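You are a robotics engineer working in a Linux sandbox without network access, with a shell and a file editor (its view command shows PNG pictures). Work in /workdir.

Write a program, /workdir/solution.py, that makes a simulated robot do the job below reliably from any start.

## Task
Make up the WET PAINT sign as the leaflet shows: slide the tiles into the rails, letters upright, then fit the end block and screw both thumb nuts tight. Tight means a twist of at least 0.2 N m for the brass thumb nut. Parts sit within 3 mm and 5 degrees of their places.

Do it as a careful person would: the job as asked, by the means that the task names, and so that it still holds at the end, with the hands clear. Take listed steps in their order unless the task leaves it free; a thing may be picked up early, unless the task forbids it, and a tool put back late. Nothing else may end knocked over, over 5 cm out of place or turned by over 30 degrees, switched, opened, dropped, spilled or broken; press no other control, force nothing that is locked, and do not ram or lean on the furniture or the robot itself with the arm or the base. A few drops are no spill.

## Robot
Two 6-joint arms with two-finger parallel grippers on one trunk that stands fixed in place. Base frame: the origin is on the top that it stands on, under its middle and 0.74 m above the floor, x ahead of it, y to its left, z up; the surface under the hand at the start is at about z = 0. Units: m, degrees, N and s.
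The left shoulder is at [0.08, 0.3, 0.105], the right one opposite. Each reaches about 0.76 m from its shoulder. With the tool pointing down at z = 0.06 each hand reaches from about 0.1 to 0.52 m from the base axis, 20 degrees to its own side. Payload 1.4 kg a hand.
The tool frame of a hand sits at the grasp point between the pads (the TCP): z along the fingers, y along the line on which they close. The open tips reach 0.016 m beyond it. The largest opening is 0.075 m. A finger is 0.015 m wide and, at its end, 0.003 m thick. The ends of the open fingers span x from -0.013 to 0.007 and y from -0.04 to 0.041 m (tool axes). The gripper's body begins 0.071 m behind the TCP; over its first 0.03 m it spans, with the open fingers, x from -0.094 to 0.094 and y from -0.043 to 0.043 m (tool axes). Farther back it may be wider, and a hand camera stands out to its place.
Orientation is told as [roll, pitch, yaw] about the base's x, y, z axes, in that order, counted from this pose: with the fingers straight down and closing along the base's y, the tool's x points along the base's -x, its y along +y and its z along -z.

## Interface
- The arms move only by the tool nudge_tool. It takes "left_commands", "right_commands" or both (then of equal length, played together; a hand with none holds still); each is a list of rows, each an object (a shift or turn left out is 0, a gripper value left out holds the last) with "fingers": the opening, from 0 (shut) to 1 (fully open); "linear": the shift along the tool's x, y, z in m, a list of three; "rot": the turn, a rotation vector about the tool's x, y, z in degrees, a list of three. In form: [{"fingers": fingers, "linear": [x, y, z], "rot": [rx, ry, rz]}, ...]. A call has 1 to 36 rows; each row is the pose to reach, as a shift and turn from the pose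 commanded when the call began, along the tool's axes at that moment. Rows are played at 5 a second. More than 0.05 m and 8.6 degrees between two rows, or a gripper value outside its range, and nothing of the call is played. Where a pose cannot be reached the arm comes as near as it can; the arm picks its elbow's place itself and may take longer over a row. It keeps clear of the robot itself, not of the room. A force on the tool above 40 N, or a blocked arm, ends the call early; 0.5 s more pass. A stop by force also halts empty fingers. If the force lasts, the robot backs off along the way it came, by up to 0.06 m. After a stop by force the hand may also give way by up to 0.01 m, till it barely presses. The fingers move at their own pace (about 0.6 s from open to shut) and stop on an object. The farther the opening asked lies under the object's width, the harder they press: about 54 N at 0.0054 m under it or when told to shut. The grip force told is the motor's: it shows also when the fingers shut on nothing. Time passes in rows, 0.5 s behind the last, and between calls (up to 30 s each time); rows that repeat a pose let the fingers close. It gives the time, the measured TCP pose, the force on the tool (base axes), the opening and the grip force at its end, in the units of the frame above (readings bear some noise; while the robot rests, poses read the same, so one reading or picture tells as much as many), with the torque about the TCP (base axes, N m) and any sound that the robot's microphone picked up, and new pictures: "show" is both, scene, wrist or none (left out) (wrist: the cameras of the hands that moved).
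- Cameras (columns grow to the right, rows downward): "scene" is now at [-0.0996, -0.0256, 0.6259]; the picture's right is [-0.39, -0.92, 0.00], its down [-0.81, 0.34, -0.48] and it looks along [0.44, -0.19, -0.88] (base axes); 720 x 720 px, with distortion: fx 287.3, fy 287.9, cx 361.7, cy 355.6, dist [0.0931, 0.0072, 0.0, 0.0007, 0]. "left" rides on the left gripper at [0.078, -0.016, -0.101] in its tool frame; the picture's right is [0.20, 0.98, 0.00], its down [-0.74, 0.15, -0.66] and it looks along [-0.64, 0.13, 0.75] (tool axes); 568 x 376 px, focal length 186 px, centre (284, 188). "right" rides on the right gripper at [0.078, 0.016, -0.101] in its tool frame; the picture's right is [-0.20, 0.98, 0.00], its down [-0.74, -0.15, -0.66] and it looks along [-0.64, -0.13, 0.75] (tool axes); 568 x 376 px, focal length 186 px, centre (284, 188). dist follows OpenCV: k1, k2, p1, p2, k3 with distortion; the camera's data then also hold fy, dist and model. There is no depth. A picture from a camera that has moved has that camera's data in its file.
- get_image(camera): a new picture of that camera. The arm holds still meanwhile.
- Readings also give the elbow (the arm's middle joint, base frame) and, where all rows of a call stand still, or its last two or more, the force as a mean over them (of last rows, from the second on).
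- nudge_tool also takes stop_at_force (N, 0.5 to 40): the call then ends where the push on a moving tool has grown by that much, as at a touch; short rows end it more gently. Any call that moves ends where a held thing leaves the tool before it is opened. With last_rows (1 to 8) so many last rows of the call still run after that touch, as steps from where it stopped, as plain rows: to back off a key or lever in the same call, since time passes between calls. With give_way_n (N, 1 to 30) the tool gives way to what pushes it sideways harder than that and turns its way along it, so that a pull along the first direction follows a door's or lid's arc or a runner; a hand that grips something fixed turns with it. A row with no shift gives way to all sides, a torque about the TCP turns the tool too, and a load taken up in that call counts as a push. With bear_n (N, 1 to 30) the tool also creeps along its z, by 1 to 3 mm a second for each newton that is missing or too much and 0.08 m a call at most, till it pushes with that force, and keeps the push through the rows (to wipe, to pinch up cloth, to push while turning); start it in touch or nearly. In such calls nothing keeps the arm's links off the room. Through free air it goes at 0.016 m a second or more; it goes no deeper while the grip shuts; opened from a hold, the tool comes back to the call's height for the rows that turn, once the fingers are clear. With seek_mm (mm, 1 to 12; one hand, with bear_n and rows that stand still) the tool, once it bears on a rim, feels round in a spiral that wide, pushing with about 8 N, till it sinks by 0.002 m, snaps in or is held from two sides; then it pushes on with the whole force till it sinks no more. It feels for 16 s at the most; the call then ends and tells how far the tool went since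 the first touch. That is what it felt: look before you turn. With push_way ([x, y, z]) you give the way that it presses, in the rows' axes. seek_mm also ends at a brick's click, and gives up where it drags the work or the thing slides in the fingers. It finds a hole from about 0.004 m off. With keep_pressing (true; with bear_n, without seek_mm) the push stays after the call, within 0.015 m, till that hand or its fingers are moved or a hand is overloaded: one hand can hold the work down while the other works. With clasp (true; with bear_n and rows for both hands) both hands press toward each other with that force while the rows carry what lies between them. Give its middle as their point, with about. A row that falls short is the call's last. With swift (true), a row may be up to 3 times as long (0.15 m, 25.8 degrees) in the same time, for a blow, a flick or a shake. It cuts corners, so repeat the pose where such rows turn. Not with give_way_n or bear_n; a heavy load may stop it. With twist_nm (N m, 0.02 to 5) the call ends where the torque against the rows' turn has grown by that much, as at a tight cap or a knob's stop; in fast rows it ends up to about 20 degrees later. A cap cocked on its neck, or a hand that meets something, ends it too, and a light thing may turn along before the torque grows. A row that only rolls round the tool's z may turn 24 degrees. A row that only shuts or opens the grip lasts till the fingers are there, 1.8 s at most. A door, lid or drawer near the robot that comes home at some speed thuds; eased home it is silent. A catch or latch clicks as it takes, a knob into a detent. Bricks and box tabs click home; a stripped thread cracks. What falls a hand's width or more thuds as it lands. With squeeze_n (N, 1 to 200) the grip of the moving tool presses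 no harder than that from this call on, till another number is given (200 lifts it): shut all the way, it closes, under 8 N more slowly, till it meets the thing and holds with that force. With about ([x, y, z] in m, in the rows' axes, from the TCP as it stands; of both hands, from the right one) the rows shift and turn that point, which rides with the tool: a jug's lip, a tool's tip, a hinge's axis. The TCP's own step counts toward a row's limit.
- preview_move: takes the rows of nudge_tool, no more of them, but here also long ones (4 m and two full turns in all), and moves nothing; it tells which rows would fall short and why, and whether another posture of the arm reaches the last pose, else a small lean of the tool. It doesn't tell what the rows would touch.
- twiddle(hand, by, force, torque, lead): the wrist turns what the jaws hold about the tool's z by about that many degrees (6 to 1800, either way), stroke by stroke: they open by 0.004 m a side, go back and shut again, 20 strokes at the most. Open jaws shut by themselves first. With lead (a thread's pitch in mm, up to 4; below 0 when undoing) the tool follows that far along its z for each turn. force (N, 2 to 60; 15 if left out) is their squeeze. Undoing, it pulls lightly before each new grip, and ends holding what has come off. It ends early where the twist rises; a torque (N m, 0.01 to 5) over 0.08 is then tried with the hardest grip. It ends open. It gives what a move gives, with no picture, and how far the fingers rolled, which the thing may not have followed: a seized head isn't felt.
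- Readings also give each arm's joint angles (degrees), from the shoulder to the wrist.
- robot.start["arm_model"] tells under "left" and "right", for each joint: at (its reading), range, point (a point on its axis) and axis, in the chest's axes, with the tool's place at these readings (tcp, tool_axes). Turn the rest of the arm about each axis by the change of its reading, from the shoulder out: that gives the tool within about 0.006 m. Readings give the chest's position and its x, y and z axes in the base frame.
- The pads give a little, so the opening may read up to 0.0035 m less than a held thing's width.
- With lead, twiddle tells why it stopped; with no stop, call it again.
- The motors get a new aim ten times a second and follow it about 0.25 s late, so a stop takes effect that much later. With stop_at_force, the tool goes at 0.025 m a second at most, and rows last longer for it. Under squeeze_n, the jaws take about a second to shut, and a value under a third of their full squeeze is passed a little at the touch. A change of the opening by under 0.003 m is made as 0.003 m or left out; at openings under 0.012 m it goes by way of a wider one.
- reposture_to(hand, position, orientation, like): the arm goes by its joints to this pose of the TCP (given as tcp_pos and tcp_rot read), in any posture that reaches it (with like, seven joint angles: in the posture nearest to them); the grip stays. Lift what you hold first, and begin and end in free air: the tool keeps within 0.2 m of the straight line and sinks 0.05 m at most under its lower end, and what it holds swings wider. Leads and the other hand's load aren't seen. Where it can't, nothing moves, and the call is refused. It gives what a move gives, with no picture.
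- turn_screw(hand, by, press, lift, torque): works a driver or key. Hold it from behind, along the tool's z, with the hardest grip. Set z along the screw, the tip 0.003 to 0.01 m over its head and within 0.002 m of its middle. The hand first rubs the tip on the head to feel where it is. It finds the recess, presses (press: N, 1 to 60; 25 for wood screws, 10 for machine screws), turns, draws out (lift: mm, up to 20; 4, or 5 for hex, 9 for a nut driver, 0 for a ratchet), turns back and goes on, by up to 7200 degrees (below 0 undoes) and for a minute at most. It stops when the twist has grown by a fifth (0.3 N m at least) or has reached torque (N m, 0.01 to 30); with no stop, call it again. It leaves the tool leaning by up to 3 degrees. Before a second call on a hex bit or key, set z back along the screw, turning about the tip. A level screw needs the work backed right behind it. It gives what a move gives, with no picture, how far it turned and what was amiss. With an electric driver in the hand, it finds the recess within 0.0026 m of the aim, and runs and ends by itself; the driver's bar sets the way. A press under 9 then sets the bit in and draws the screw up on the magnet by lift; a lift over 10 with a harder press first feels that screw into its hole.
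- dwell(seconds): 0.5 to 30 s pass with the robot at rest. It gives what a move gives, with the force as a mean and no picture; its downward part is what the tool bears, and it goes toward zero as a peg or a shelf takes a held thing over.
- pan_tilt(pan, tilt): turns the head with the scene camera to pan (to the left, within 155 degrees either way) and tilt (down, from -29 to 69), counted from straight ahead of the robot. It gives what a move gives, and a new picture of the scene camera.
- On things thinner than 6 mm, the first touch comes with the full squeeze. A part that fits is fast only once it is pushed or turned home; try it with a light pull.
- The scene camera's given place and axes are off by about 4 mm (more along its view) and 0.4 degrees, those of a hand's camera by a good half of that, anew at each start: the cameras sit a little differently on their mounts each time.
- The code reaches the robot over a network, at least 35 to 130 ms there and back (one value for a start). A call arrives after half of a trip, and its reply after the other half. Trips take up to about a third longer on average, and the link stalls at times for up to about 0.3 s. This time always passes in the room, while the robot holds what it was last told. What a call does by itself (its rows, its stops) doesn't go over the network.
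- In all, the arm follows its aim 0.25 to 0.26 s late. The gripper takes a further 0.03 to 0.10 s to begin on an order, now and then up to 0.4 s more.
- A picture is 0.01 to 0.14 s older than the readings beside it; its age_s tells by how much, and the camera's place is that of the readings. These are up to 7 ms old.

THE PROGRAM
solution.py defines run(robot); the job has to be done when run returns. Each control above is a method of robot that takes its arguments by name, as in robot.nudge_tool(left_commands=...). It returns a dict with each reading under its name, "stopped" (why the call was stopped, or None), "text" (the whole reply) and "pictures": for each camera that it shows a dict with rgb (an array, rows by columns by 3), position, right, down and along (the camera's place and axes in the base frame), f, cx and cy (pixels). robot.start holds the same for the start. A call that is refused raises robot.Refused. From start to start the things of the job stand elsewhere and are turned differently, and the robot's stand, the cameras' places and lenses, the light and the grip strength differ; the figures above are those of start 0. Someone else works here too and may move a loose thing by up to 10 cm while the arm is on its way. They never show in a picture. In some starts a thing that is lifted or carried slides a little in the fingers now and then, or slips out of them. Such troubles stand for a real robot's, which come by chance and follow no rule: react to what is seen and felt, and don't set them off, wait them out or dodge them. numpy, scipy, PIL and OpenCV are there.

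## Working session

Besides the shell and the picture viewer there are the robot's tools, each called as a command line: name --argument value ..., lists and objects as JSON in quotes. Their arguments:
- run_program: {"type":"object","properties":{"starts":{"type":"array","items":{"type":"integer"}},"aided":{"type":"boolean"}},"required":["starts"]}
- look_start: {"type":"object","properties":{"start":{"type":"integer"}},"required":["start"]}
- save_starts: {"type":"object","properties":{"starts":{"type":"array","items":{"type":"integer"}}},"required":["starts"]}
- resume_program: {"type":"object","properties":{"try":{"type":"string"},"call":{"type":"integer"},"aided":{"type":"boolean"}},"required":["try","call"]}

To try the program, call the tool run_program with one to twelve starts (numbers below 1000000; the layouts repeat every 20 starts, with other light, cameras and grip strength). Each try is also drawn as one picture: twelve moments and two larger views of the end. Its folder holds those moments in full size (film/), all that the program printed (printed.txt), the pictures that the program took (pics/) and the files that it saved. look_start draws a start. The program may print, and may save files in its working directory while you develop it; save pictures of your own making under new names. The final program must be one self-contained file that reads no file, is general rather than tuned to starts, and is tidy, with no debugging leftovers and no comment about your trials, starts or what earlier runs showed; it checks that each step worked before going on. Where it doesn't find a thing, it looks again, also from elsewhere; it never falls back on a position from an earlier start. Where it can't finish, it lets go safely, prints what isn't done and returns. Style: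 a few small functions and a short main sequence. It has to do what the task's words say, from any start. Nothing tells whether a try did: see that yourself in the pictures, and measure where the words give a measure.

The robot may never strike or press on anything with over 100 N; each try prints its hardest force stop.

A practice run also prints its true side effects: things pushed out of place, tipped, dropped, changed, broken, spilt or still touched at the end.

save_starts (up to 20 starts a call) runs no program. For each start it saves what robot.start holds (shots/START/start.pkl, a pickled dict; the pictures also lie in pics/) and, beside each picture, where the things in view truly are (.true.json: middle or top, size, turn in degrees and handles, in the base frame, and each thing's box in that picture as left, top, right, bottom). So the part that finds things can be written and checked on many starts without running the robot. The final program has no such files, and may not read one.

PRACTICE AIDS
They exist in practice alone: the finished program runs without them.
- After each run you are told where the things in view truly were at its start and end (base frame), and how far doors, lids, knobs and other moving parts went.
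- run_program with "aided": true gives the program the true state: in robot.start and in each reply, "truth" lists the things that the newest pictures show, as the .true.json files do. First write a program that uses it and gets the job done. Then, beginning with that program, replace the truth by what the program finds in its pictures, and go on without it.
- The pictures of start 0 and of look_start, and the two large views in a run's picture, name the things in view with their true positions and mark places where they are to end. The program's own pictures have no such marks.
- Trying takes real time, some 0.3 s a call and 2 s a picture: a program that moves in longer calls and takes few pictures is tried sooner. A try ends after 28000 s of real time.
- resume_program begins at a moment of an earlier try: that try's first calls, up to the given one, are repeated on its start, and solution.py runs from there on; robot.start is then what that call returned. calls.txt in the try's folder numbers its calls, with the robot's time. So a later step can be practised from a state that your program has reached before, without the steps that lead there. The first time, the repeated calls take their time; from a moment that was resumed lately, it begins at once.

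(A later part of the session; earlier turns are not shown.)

```bash
cd /workdir; cat src/f_plan.py src/g_steps.py
```

```text
# ---------------------------------------------------------------- choosing hand, grip and way

LEANS = (0, 8, -8, 16, -16, 24, -24, 32, -32)
RELAY_COST, ROBOT_FRONT = 8, 0.115
PLAY = np.array([16, 8, 50]) * MM


def grips_of(turns, above):
    """Tool poses in a part's frame, the finger tips this far (mm) above its foot, and the cost of their lean."""
    choices = list(itertools.product(turns, LEANS))
    grips = [frame((0, 0, above * MM), turn, lean) @ frame((0, 0, FINGER_TIP)) @ DOWN for turn, lean in choices]
    return np.array(grips), np.array([(lean / 10) ** 2 for _, lean in choices])


def chance(shape, setbacks):
    """Extra costs that make a repeated attempt differ from the one before."""
    return np.random.default_rng(setbacks).random(shape) * 2 * setbacks


def across(grip):
    """Whether a grip closes along the part's x."""
    return abs(grip[..., 0, 1]) > 0.7


def crowding(part, grip, opening, things):
    """The cost of bringing the open fingers close to other things."""
    half = opening / 2 / MM
    points = [(x, side * (half + y), z) for z, wide, thick in ((16, 2, 3), (8, 6, 5), (-10, 9, 9))
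              for x in (-wide, wide) for y in (0, thick) for side in (-1, 1)]
    gap = clearance(apply(part.pose @ grip, np.array(points) * MM), [t for t in things if t is not part]).min()
    return max(5 - gap / MM, 0) ** 2 / 2


def strains(arms, sites, grips):
    """The worst strain along each site's poses, by arm, site and grip."""
    return np.array([arm.strain(sites[:, :, None] @ grips).max(1) for arm in arms])


def free_spots(part, things):
    """Places on the bare table between the arms with room for the part and the fingers: from above, then down."""
    spots = np.array([frame((x, y, 0), yaw) for x in np.arange(0.14, 0.43, 0.02) for y in np.arange(-0.24, 0.25, 0.02)
                      for yaw in range(0, 360, 30)])
    outline = apply(spots, part.foot(1.1, 3) + (0, 0, 2 * MM))
    clear = clearance(outline, [t for t in things if t is not part]).min(1) > 20 * MM
    spots = spots[clear & (outline[..., 0].min(1) > ROBOT_FRONT)]
    return np.stack([raised(spots, 20 * MM), spots, spots], 1)


def easiest(arms, costs, sites, grips, width, source=None, openings=None, margin=6 * MM):
    """The cheapest arm, site and grip that keep clear of the robot itself; the other arm is parked for it.

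    The fingers are width apart at the sites. Choices that turn out to be barred there become infinite in costs.
    """
    known, doubts = {}, np.zeros_like(costs)

    def can(arm, poses, opening):
        key = arm.hand, poses.tobytes(), opening
        if key not in known:
            known[key] = arm.can(poses, opening, margin)
        return known[key]

    while np.isfinite(costs.min()) and len(known) < 200:
        a, site, grip = np.unravel_index((costs + doubts).argmin(), costs.shape)
        arms[1 - a].park()
        if source is not None and not can(arms[a], source @ grips[grip], openings[grip]):
            costs[a, :, grip] = np.inf
        elif not can(arms[a], sites[site] @ grips[grip], width):
            costs[a, site, (grips == grips[grip]).all((1, 2))] = np.inf
            doubts[a, site] += 0.3
        else:
            return arms[a], site, grip
        doubts[a] += 0.3
    raise Trouble("no hand reaches the place")


def plan_move(arms, things, part, places, setbacks):
    """Arm, grip and opening that take a part to one of the places, or to a spot from which a hand can.

    Also returns the index of that place or the pose of that spot. After setbacks the choice varies.
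    """
    turns = {"nut": range(0, 360, 30), "block": (90, 270)}.get(part.kind, range(0, 360, 90))
    grips, leans = grips_of(turns, 5.5 if part.kind in ("nut", "block") else 4.5)
    width, fitting = part.shape.size[0], across(grips) | (part.kind == "nut")
    source = np.array([raised(part.pose, 15 * MM), part.pose])
    take = strains(arms, source[None], grips) + leans + np.where(fitting, 0, 3)
    sites, put = places, strains(arms, places, grips) + np.where(fitting, leans, np.inf)
    if setbacks or (take + put).min() > 2:
        finisher, place, last = easiest(arms, put, places, grips, width)
        spots, k = free_spots(part, things), arms.index(finisher)
        there = strains(arms, spots, grips)
        onward = there[k, :, last, None] + put[k, place, last] + leans[last] + RELAY_COST
        sites, put = np.concatenate([places, spots]), np.concatenate([put, there + leans + onward], 1)
    openings = np.minimum(np.where(fitting, *part.shape.size[:2])[:, None] + PLAY, FULL_OPENING).ravel()
    grips, costs = grips.repeat(len(PLAY), 0), (take + put).repeat(len(PLAY), 2)
    costs += [crowding(part, *choice, things) + k % len(PLAY) for k, choice in enumerate(zip(grips, openings))]
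    costs += chance((2, 1, len(grips)), setbacks)
    arm, site, grip = easiest(arms, costs, sites, grips, width, source, openings)
    return arm, grips[grip], openings[grip], (site if site < len(places) else sites[site, 1])


# ---------------------------------------------------------------- seeing and handling

MEETING = (0.3, 0, 0.22)


class Hands:
    """Looks for parts, picks them up and passes them on."""

    def __init__(self, robot):
        self.robot, self.bench = robot, Bench()
        self.arms = [Arm(robot, "left"), Arm(robot, "right")]
        self.belief, self.setbacks = Belief(self.arms), 0

    def survey(self):
        for arm in self.arms:
            arm.park()
        reply = self.robot.pan_tilt(pan=(0, -20, 20)[self.setbacks % 3], tilt=62)
        self.bench.survey(View(reply["pictures"]["scene"]))
        self.belief.drop_things()

    def calibrate(self):
        """Finds everything, and learns the errors of both arms afresh from a few views of the board."""
        self.belief = Belief(self.arms)
        self.survey()
        for arm in self.arms:
            x, y = self.bench.board.pose[:2, 3] - arm.base
            swing = min(arm.inward * np.degrees(np.arctan2(y, x)), 45) - 3 * self.setbacks
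            for less, radius, height, roll in ((0, 0.25, 0.11, 0), (5, 0.36, 0.09, -45), (40, 0.28, 0.1, 70)):
                arm.travel(arm.around(swing - less, radius, height, arm.inward * roll), opening=FULL_OPENING)
                self.look(arm, None if less else self.bench.board)
            arm.park()

    def other(self, arm):
        return self.arms[1 - self.arms.index(arm)]

    def loose(self, kind):
        return [part for part in self.bench.loose if part.kind == kind]

    def find(self, kind):
        """The loose part of this kind that is nearest to the board's open end; searches the table if none is known."""
        sweeps = list(itertools.product(self.arms[::-1], ((0, -90), (-40, 90), (-40, -90), (30, 90), (0, 0))))
        while not self.loose(kind):
            if not sweeps:
                raise Trouble(f"no {kind} part is to be found")
            arm, (swing, roll) = sweeps.pop(0)
            if kind in GLYPHS and self.loose("back"):
                self.turn_over(*self.loose("back"))
                self.survey()
            else:
                self.other(arm).park()
                arm.travel(arm.around(swing - 9 * self.setbacks, 0.25, 0.15, roll), opening=FULL_OPENING)
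                self.bench.add_seen(self.look(arm))
        return min(self.loose(kind), key=lambda part: norm(part.pose[:3, 3] - self.bench.seat(STUD_X, 0, 0)[:3, 3]))

    def look(self, arm, wanted=None):
        """Measures the hand, what it holds and the things round it against each other; wanted has to show."""
        view = arm.view()
        near = [thing for thing in self.bench.things if thing is wanted or thing is not arm.held
                and apart(thing, view) < 0.25 + thing.shape.size.max() / 2]
        if arm.held:
            self.check_grip(arm, view, near)
        if not any(self.belief.measure(arm, view, near, wanted, effort) for effort in range(3)) and wanted:
            if wanted in self.bench.loose:
                self.bench.loose.remove(wanted)
            raise Trouble(f"the {wanted.kind} is not where it was")
        return view

    def check_grip(self, arm, view, scenery):
        """Measures how the held part sits in the fingers."""
        part = arm.held
        for doubt, reaches in ((2, (5, 3, 2, 2)), (6, (14, 10, 7, 5, 3, 2, 2))):
            arm.carry()
            fit(view, [part], scenery + [part], independent(EXACT, spread(doubt, doubt, doubt, doubt)), reaches)
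            if view.support([part], scenery + [part]) > LEAST_SUPPORT[part.kind]:
                arm.grip = inv(part.pose) @ arm.pose
                corners = np.array(list(itertools.product((-0.53, 0.53), (-0.52, 0.52), (0, 1)))) * part.shape.size
                view.solids.append((hull_planes(apply(inv(view.pose) @ part.pose, corners)), HAND, HAND))
                return
        arm.carry()
        raise Trouble(f"the {part.kind} sits badly in the hand")

    def pick(self, arm, part, grip, opening):
        planned = part.pose
        arm.travel(arm.leaned(raised(part.pose @ grip, 35 * MM)), opening=opening)
        self.look(arm, part)
        if (abs(twist_between(planned, part.pose)) > spread(20, 20, 20, 20)).any():
            raise Trouble(f"the {part.kind} has been moved")
        arm.line(raised(part.pose @ grip, 15 * MM))
        self.look(arm, part)
        arm.arrive(raised(part.pose @ grip, 12 * MM), spread(1.2, 2, 1, 1))
        arm.arrive(part.pose @ grip, spread(1.2, 1, 1, 1), 4, 6 * MM)
        arm.fingers(0)
        if abs(part.shape.size[:2] - arm.opening).min() > 4 * MM:
            raise Trouble(f"the fingers missed the {part.kind}")
        arm.held, arm.grip, arm.came_from = part, inv(part.pose) @ arm.pose, part.pose
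        arm.rise(15 * MM)

    def set_down(self, arm, spot):
        part = arm.held
        arm.travel(arm.leaned(raised(spot @ arm.grip, 20 * MM)))
        self.look(arm)
        arm.line(raised(spot @ arm.grip, -2 * MM), 4 * MM)
        if part.pose[2, 3] > spot[2, 3] + 6 * MM:
            raise Trouble(f"something is in the way of the {part.kind}")
        part.pose, part.doubt = frame((*part.pose[:2, 3], spot[2, 3]), yaw_of(part.pose)), level(6, 3)
        self.let_go(arm)

    def let_go(self, arm):
        arm.held = None
        arm.fingers(arm.opening + 8 * MM)
        arm.rise(25 * MM)

    def fetch(self, part, places):
        """Gets a part into a hand that can take it to one of the places, given in the board's frame.

        Returns the arm, the grip that was planned and the place.
        """
        for _ in range(3):
            goals = self.bench.board.pose @ places
            arm, grip, opening, goal = plan_move(self.arms, self.bench.things, part, goals, self.setbacks)
            self.pick(arm, part, grip, opening)
            if np.ndim(goal) == 0:
                return arm, grip, places[goal]
            self.set_down(arm, goal)
        raise Trouble(f"the {part.kind} cannot be brought to the board")

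    def turn_over(self, back):
        """Passes a tile that lies face down to the other hand in the air, and lays it down face up."""
        meetings = [[frame(MEETING, roll=roll) @ frame(yaw=turn)] for roll in (-90, 90) for turn in (-90, 90)]
        giver, _, place = self.fetch(back, inv(self.bench.board.pose) @ meetings)
        giver.travel(self.bench.board.pose @ place[0] @ giver.grip)
        taker, tile = self.other(giver), Thing("blank", back.pose @ frame((0, 0, back.shape.size[2]), pitch=180))
        grips, leans = grips_of((0, 180), 0)
        grip = grips[np.argmin(taker.strain(tile.pose @ grips) + leans)]
        spots = free_spots(back, self.bench.things)[:, 1]
        spot = spots[np.argmin(taker.strain(spots @ grip) + norm(spots[:, :3, 3] - MEETING, axis=1))]
        taker.travel(tile.pose @ frame((0, 0, 50 * MM)) @ grip, opening=FULL_OPENING)
        taker.line(tile.pose @ grip)
        taker.settle(tile.pose @ grip, spread(1.5, 1.5, 2, 2))
        taker.held, taker.grip, taker.came_from = tile, grip, spot
        taker.fingers(0)
        giver.held = None
        giver.fingers(FULL_OPENING)
        giver.line(back.pose @ frame((0, 0, 50 * MM)) @ giver.grip)
        giver.park()
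        self.set_down(taker, spot)

    def free_hands(self):
        """Puts back what a hand holds and lifts the hands clear."""
        for arm in self.arms:
            if arm.came_from is None:
                arm.held = None
            if arm.held:
                with contextlib.suppress(Trouble):
                    arm.rise(15 * MM)
                    self.set_down(arm, arm.came_from)
            if arm.held:
                with contextlib.suppress(Trouble):
                    arm.line(raised(arm.pose, arm.came_from[2, 3] - arm.held.pose[2, 3]), 4 * MM)
            if not arm.parked:
                with contextlib.suppress(Trouble):
                    self.let_go(arm)

    def recover(self):
        """Frees the hands and finds everything anew; after several setbacks it also measures the arms again."""
        self.free_hands()
        if self.setbacks == 4:
            self.calibrate()
        else:
            self.survey()

    def persist(self, name, step, *args):
        """Does a step, and after a mishap tries again."""
        for self.setbacks in range(7):
            try:
                if self.setbacks:
                    self.recover()
                return step(*args)
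            except (Trouble, self.robot.Refused) as mishap:
                print(f"{name}: {mishap}")
        raise Trouble(name)


# ---------------------------------------------------------------- the steps of the leaflet

APRON_X, ENTERED_X, FINGER_GAP = 137, 77, 7
PITCH, NUT_CAUGHT, NUT_DOWN = 1.0, STUD_TOP - 6, DECK + BLOCK_HEIGHT
NUT_OPENING, STARTING_TURN = 42 * MM, np.arange(0, 71, 10)
TIGHT, AMPLY_TIGHT = 0.24, 0.33
FEELERS = np.array([(0, 0, 0), (1.7, 0, 0), (-1.7, 0, 0), (0, 1.4, 0), (0, -1.4, 0)]) * MM


def on_board(*places):
    """Poses in the board's frame, from x, y, z (mm) and turn."""
    return np.array([frame(np.array(place[:3]) * MM, *place[3:]) for place in places])


def round_stud(y, height, turns):
    return on_board(*[(STUD_X, y, height, turn) for turn in turns])


def home_x(index):
    return STOP_X + (index + 0.5) * TILE_WIDTH


class SignMaker(Hands):
    def row(self, y):
        return [tile for tile in self.bench.fitted if abs(self.bench.place_of(tile)[1] - y) < 10]

    def shove_row(self, tiles, y, x):
        """Notes that the last of the tiles in a rail has pushed the others on, and how roughly that is known."""
        for tile in tiles[::-1]:
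            x = min(x, self.bench.place_of(tile)[0])
            tile.pose, tile.doubt = self.bench.seat(x, y, DECK), level(4, 2)
            x -= TILE_WIDTH

    def fit_tile(self, letter, y, index):
        """Slides a tile into its rail, far enough to leave room for the next."""
        tile, row = self.find(letter), self.row(y)
        end = max(ENTERED_X, home_x(index) + FINGER_GAP)
        x, side, _, turn = self.bench.place_of(tile)
        if abs(side - y) < 5 and abs(wrap(turn, SYMMETRY.get(letter, 360))) < 10 and 0 < x < APRON_X - 5:
            arm = self.push(row + [tile], y, end)
        else:
            way = on_board((APRON_X, y, DECK + 15), (APRON_X, y, DECK), (end, y, DECK))
            arm, grip, _ = self.fetch(tile, way[None])
            self.slide(arm, grip, y, end)
            self.shove_row(row, y, end + 3 - TILE_WIDTH - FINGER_GAP)
            self.shove_row([tile], y, end + 3)
        self.look(arm, tile)
        x, side, _, turn = self.bench.place_of(tile)
        if x > end + 9 or abs(side - y) > 2.5 or abs(turn) > 5:
            raise Trouble("the tile is not in its rail")
        self.bench.loose.remove(tile)
        self.bench.fitted.append(tile)

    def slide(self, arm, grip, y, end):
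        """Lays the held tile before the rail and slides it in between the loosened fingers."""
        seat = self.bench.seat
        arm.travel(arm.leaned(seat(APRON_X, y, DECK + 30) @ arm.grip))
        self.look(arm, self.bench.board)
        arm.line(seat(APRON_X, y, DECK + 5) @ arm.grip)
        self.look(arm, self.bench.board)
        short = arm.settle(seat(APRON_X, y, DECK + 0.5) @ arm.grip, spread(0.9, 1, 1, 1))
        if (abs(short) > spread(2.5, 2.5, 4, 4)).any():
            raise Trouble("the tile does not come to lie before its rail")
        arm.held = None
        arm.fingers((TILE_WIDTH + 3.5) * MM)
        arm.line(seat(end, y, DECK + 0.5) @ grip, 6 * MM)
        arm.settle(seat(end, y, DECK + 0.5) @ grip, spread(4, 4, 4, 4), 2)
        arm.rise(25 * MM)

    def push(self, tiles, y, x):
        """Pushes the last of the tiles along its rail to x with shut fingers; returns the arm."""
        start, end = self.bench.place_of(tiles[-1])[0] + TILE_WIDTH / 2 + 14, x + TILE_WIDTH / 2 + 2
        way = on_board((start, y, DECK + 20), (start, y, DECK), (end, y, DECK))
        grips, leans = grips_of((90, 270), 5)
        sites = (self.bench.board.pose @ way)[None]
        costs = strains(self.arms, sites, grips) + leans + [[[arm.parked]] for arm in self.arms]
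        arm, _, choice = easiest(self.arms, costs, sites, grips, 0)
        grip = grips[choice]
        arm.travel(self.bench.board.pose @ way[0] @ grip, opening=0)
        self.look(arm, self.bench.board)
        arm.arrive(self.bench.board.pose @ way[1] @ grip, spread(1.5, 1, 1.5, 1.5), 4)
        arm.line(self.bench.board.pose @ way[2] @ grip, 4 * MM)
        arm.settle(self.bench.board.pose @ way[2] @ grip, spread(1.2, 2, 3, 3), 2)
        arm.line(self.bench.seat(end + 10, y, DECK + 25) @ grip)
        self.shove_row(tiles, y, x)
        return arm

    def pack_row(self, y):
        """Pushes a full row up to the fixed block."""
        row, more = self.row(y), 1.5
        for _ in range(3):
            arm = self.push(row, y, home_x(len(row) - 1) - more)
            for index, tile in enumerate(row):
                tile.pose = self.bench.seat(home_x(index), y, DECK)
            self.look(arm, row[-1])
            short = self.bench.place_of(row[-1])[0] - home_x(len(row) - 1)
            if short < 1.3:
                break
            more += min(short, 2.5)
        else:
            raise Trouble("the row does not go home")
        for index, tile in enumerate(row):
            tile.pose = self.bench.seat(home_x(index), y, DECK)
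        self.bench.fix(row)

    def onto_stud(self, arm, place, aside, within):
        """Centres the held part over the stud tips and lowers it 5 mm onto them.

        place is in the board's frame; aside shifts it along the tool's axes, to feel for the hole.
        """
        def goal(height):
            return raised(self.bench.board.pose @ place, height * MM) @ arm.grip @ frame(aside)

        arm.travel(arm.leaned(goal(12)))
        self.look(arm, self.bench.board)
        arm.line(goal(3))
        for _ in range(2):
            self.look(arm, self.bench.board)
            arm.settle(goal(1.5), within, 12)
        arm.settle(goal(-5), within, 5)

    def fit_block(self):
        """Lowers the end block over both studs."""
        block, heights = self.find("block"), (STUD_TOP, STUD_TOP + 5, DECK)
        places = np.array([on_board(*[(STUD_X, 0, z, turn) for z in heights]) for turn in (0, 180)])
        arm, _, place = self.fetch(block, places)
        for aside in FEELERS:
            self.onto_stud(arm, place[0], 0.6 * aside, spread(0.35, 1, 0.7, 0.2))
            if self.bench.place_of(block)[2] < STUD_TOP - 3:
                break
        else:
            raise Trouble("the block does not go onto the studs")
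        arm.came_from = None
        arm.line(raised(self.bench.board.pose @ place[2], 3 * MM) @ arm.grip, 3 * MM)
        self.let_go(arm)
        block.pose, block.doubt = self.bench.board.pose @ place[2], spread(0.5, 3, 1, 0.3)
        self.check_block(arm, block)

    def check_block(self, arm, block):
        """Checks that the block is down; the gap between it and the rails shows as a dark line."""
        bench = self.bench
        bench.board.shape = joined(bench.board, [Thing("shadow", bench.seat(RAIL_END - 0.5, 0, DECK))])
        self.look(arm, block)
        x, y, z, turn = bench.place_of(block)
        if z > DECK + 2.5:
            raise Trouble("the block is not down")
        block.pose = bench.seat(x, y, DECK) @ frame(yaw=turn)
        bench.fix([block])

    def fit_nut(self, y):
        """Screws a nut onto a stud till it is tight, and checks that it is down on the block."""
        started = [nut for nut in self.loose("nut") if norm(self.bench.place_of(nut)[:2] - np.r_[STUD_X, y]) < 10]
        nut = started[0] if started else self.start_nut(y)
        arm = self.tighten(nut, y)
        nut.pose, nut.doubt = self.bench.seat(STUD_X, y, NUT_DOWN), spread(0.5, 2, 0.05, 0.05)
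        self.look(arm, nut)
        if self.bench.place_of(nut)[2] > NUT_DOWN + 2.5:
            raise Trouble("the nut is tight but not down")
        self.bench.fix([nut])

    def start_nut(self, y):
        """Sets a nut on its stud and turns it till the thread catches."""
        nut = self.find("nut")
        places = np.array([round_stud(y, STUD_TOP + 3, turn - STARTING_TURN) for turn in range(0, 360, 30)])
        arm, _, place = self.fetch(nut, places)
        turns, origin = yaw_of(place[0]) - STARTING_TURN, arm.came_from
        for aside in FEELERS:
            self.onto_stud(arm, round_stud(y, STUD_TOP, turns)[0], aside, spread(0.4, 1, 1, 2))
            arm.came_from = None
            arm.follow(self.bench.board.pose @ round_stud(y, STUD_TOP - 8, turns[1:]) @ arm.grip)
            self.look(arm)
            if self.bench.place_of(nut)[2] < NUT_CAUGHT + 2:
                self.let_go(arm)
                return nut
            arm.follow(self.bench.board.pose @ round_stud(y, STUD_TOP - 2, turns[-2::-1]) @ arm.grip)
            arm.came_from = origin
        raise Trouble("the nut does not catch")

    def plan_strokes(self, y):
        """The arm, the grip and the turns of the longest easy stroke round a stud."""
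        arcs = [start - np.linspace(0, span, 13) for span in (198, 160, 120, 80, 50) for start in range(0, 360, 15)]
        ways = [[*round_stud(y, STUD_TOP + 10, arc[:1]), *round_stud(y, NUT_CAUGHT - 3, arc)] for arc in arcs]
        sites = self.bench.board.pose @ np.array(ways)
        grips, leans = grips_of([0], 5.5)
        costs = strains(self.arms, sites, grips) + leans + [[(200 - np.ptp(arc)) / 12] for arc in arcs]
        costs += chance(costs.shape, self.setbacks) + [[[arm.parked]] for arm in self.arms]
        arm, site, grip = easiest(self.arms, costs, sites, grips, NUT_OPENING, margin=(12 - self.setbacks) * MM)
        return arm, grips[grip], arcs[site]

    def tighten(self, nut, y):
        """Turns a nut stroke by stroke, till the wrist has twice felt that it is tight; returns the arm."""
        board, (arm, grip, arc) = self.bench.board, self.plan_strokes(y)
        height, frictions, wrung = np.clip(self.bench.place_of(nut)[2], NUT_DOWN, NUT_CAUGHT), [0.12], []
        arm.travel(board.pose @ round_stud(y, height + 18, arc)[0] @ grip, opening=NUT_OPENING)
        for _ in range(int(3600 / np.ptp(arc))):
            nut.pose, nut.doubt = self.bench.seat(STUD_X, y, height), spread(0.5, 1, 0.05, 0.05)
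            self.look(arm, board)
            if self.turn_nut(arm, board.pose @ round_stud(y, height, arc) @ grip):
                wrung.append(self.wring(arm, np.median(frictions) + AMPLY_TIGHT))
            else:
                frictions.append(arm.twist)
            if sum(twist > np.median(frictions) + TIGHT for twist in wrung) >= 2:
                self.let_go(arm)
                return arm
            turned = wrap(arc[0] - yaw_of(inv(board.pose) @ arm.pose @ inv(grip)) - 100) + 100
            height = max(height - PITCH * turned / 360, NUT_DOWN)
            arm.fingers(NUT_OPENING)
            passed = arc[arc[0] - arc <= max(turned, 0) + 10]
            arm.follow(board.pose @ round_stud(y, height, passed[::-1]) @ grip, turn=6)
        raise Trouble("the nut does not get tight")

    def turn_nut(self, arm, way):
        """Grips the nut and turns it along the way; tells whether it resisted before the end."""
        arm.arrive(way[0], spread(1.2, 1.2, 1.5, 3), 4)
        arm.fingers(0)
        if abs(arm.opening - SHAPES["nut"].size[0]) > 4 * MM:
            raise Trouble("the fingers missed the nut")
        return arm.follow(way[1:], turn=6, twist_nm=0.22)

    def wring(self, arm, enough):
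        """Turns the nut on in small steps, up to a twist, a slip or the wrist's end; returns the highest twist."""
        most = 0
        for _ in range(14):
            if arm.barred:
                raise Trouble("the robot itself is in the way of the turn")
            if arm.inward * arm.joints[5] > arm.limits[5, 1] - np.radians(9):
                break
            arm.play([nudged(arm.aim, np.radians([0, 0, 0, 0, 0, -3]))] * 4)
            most = max(most, arm.twist)
            if most > enough or arm.twist < most - 0.12:
                break
        return most


def run(robot):
    maker = SignMaker(robot)
    try:
        maker.persist("finding the parts", maker.calibrate)
        for word, y in ROWS:
            for index, letter in enumerate(word):
                maker.persist(f"tile {index + 1} of {word}", maker.fit_tile, letter, y, index)
            maker.persist(f"pushing {word} home", maker.pack_row, y)
        maker.persist("the end block", maker.fit_block)
        for y in (STUD_Y, -STUD_Y):
            maker.persist("a thumb nut", maker.fit_nut, y)
        print("The sign is made up.")
    except Trouble as step:
        print(f"Not done: {step} and what follows it.")
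    maker.free_hands()
    for arm in maker.arms:
        with contextlib.suppress(Trouble):
            arm.park()
```

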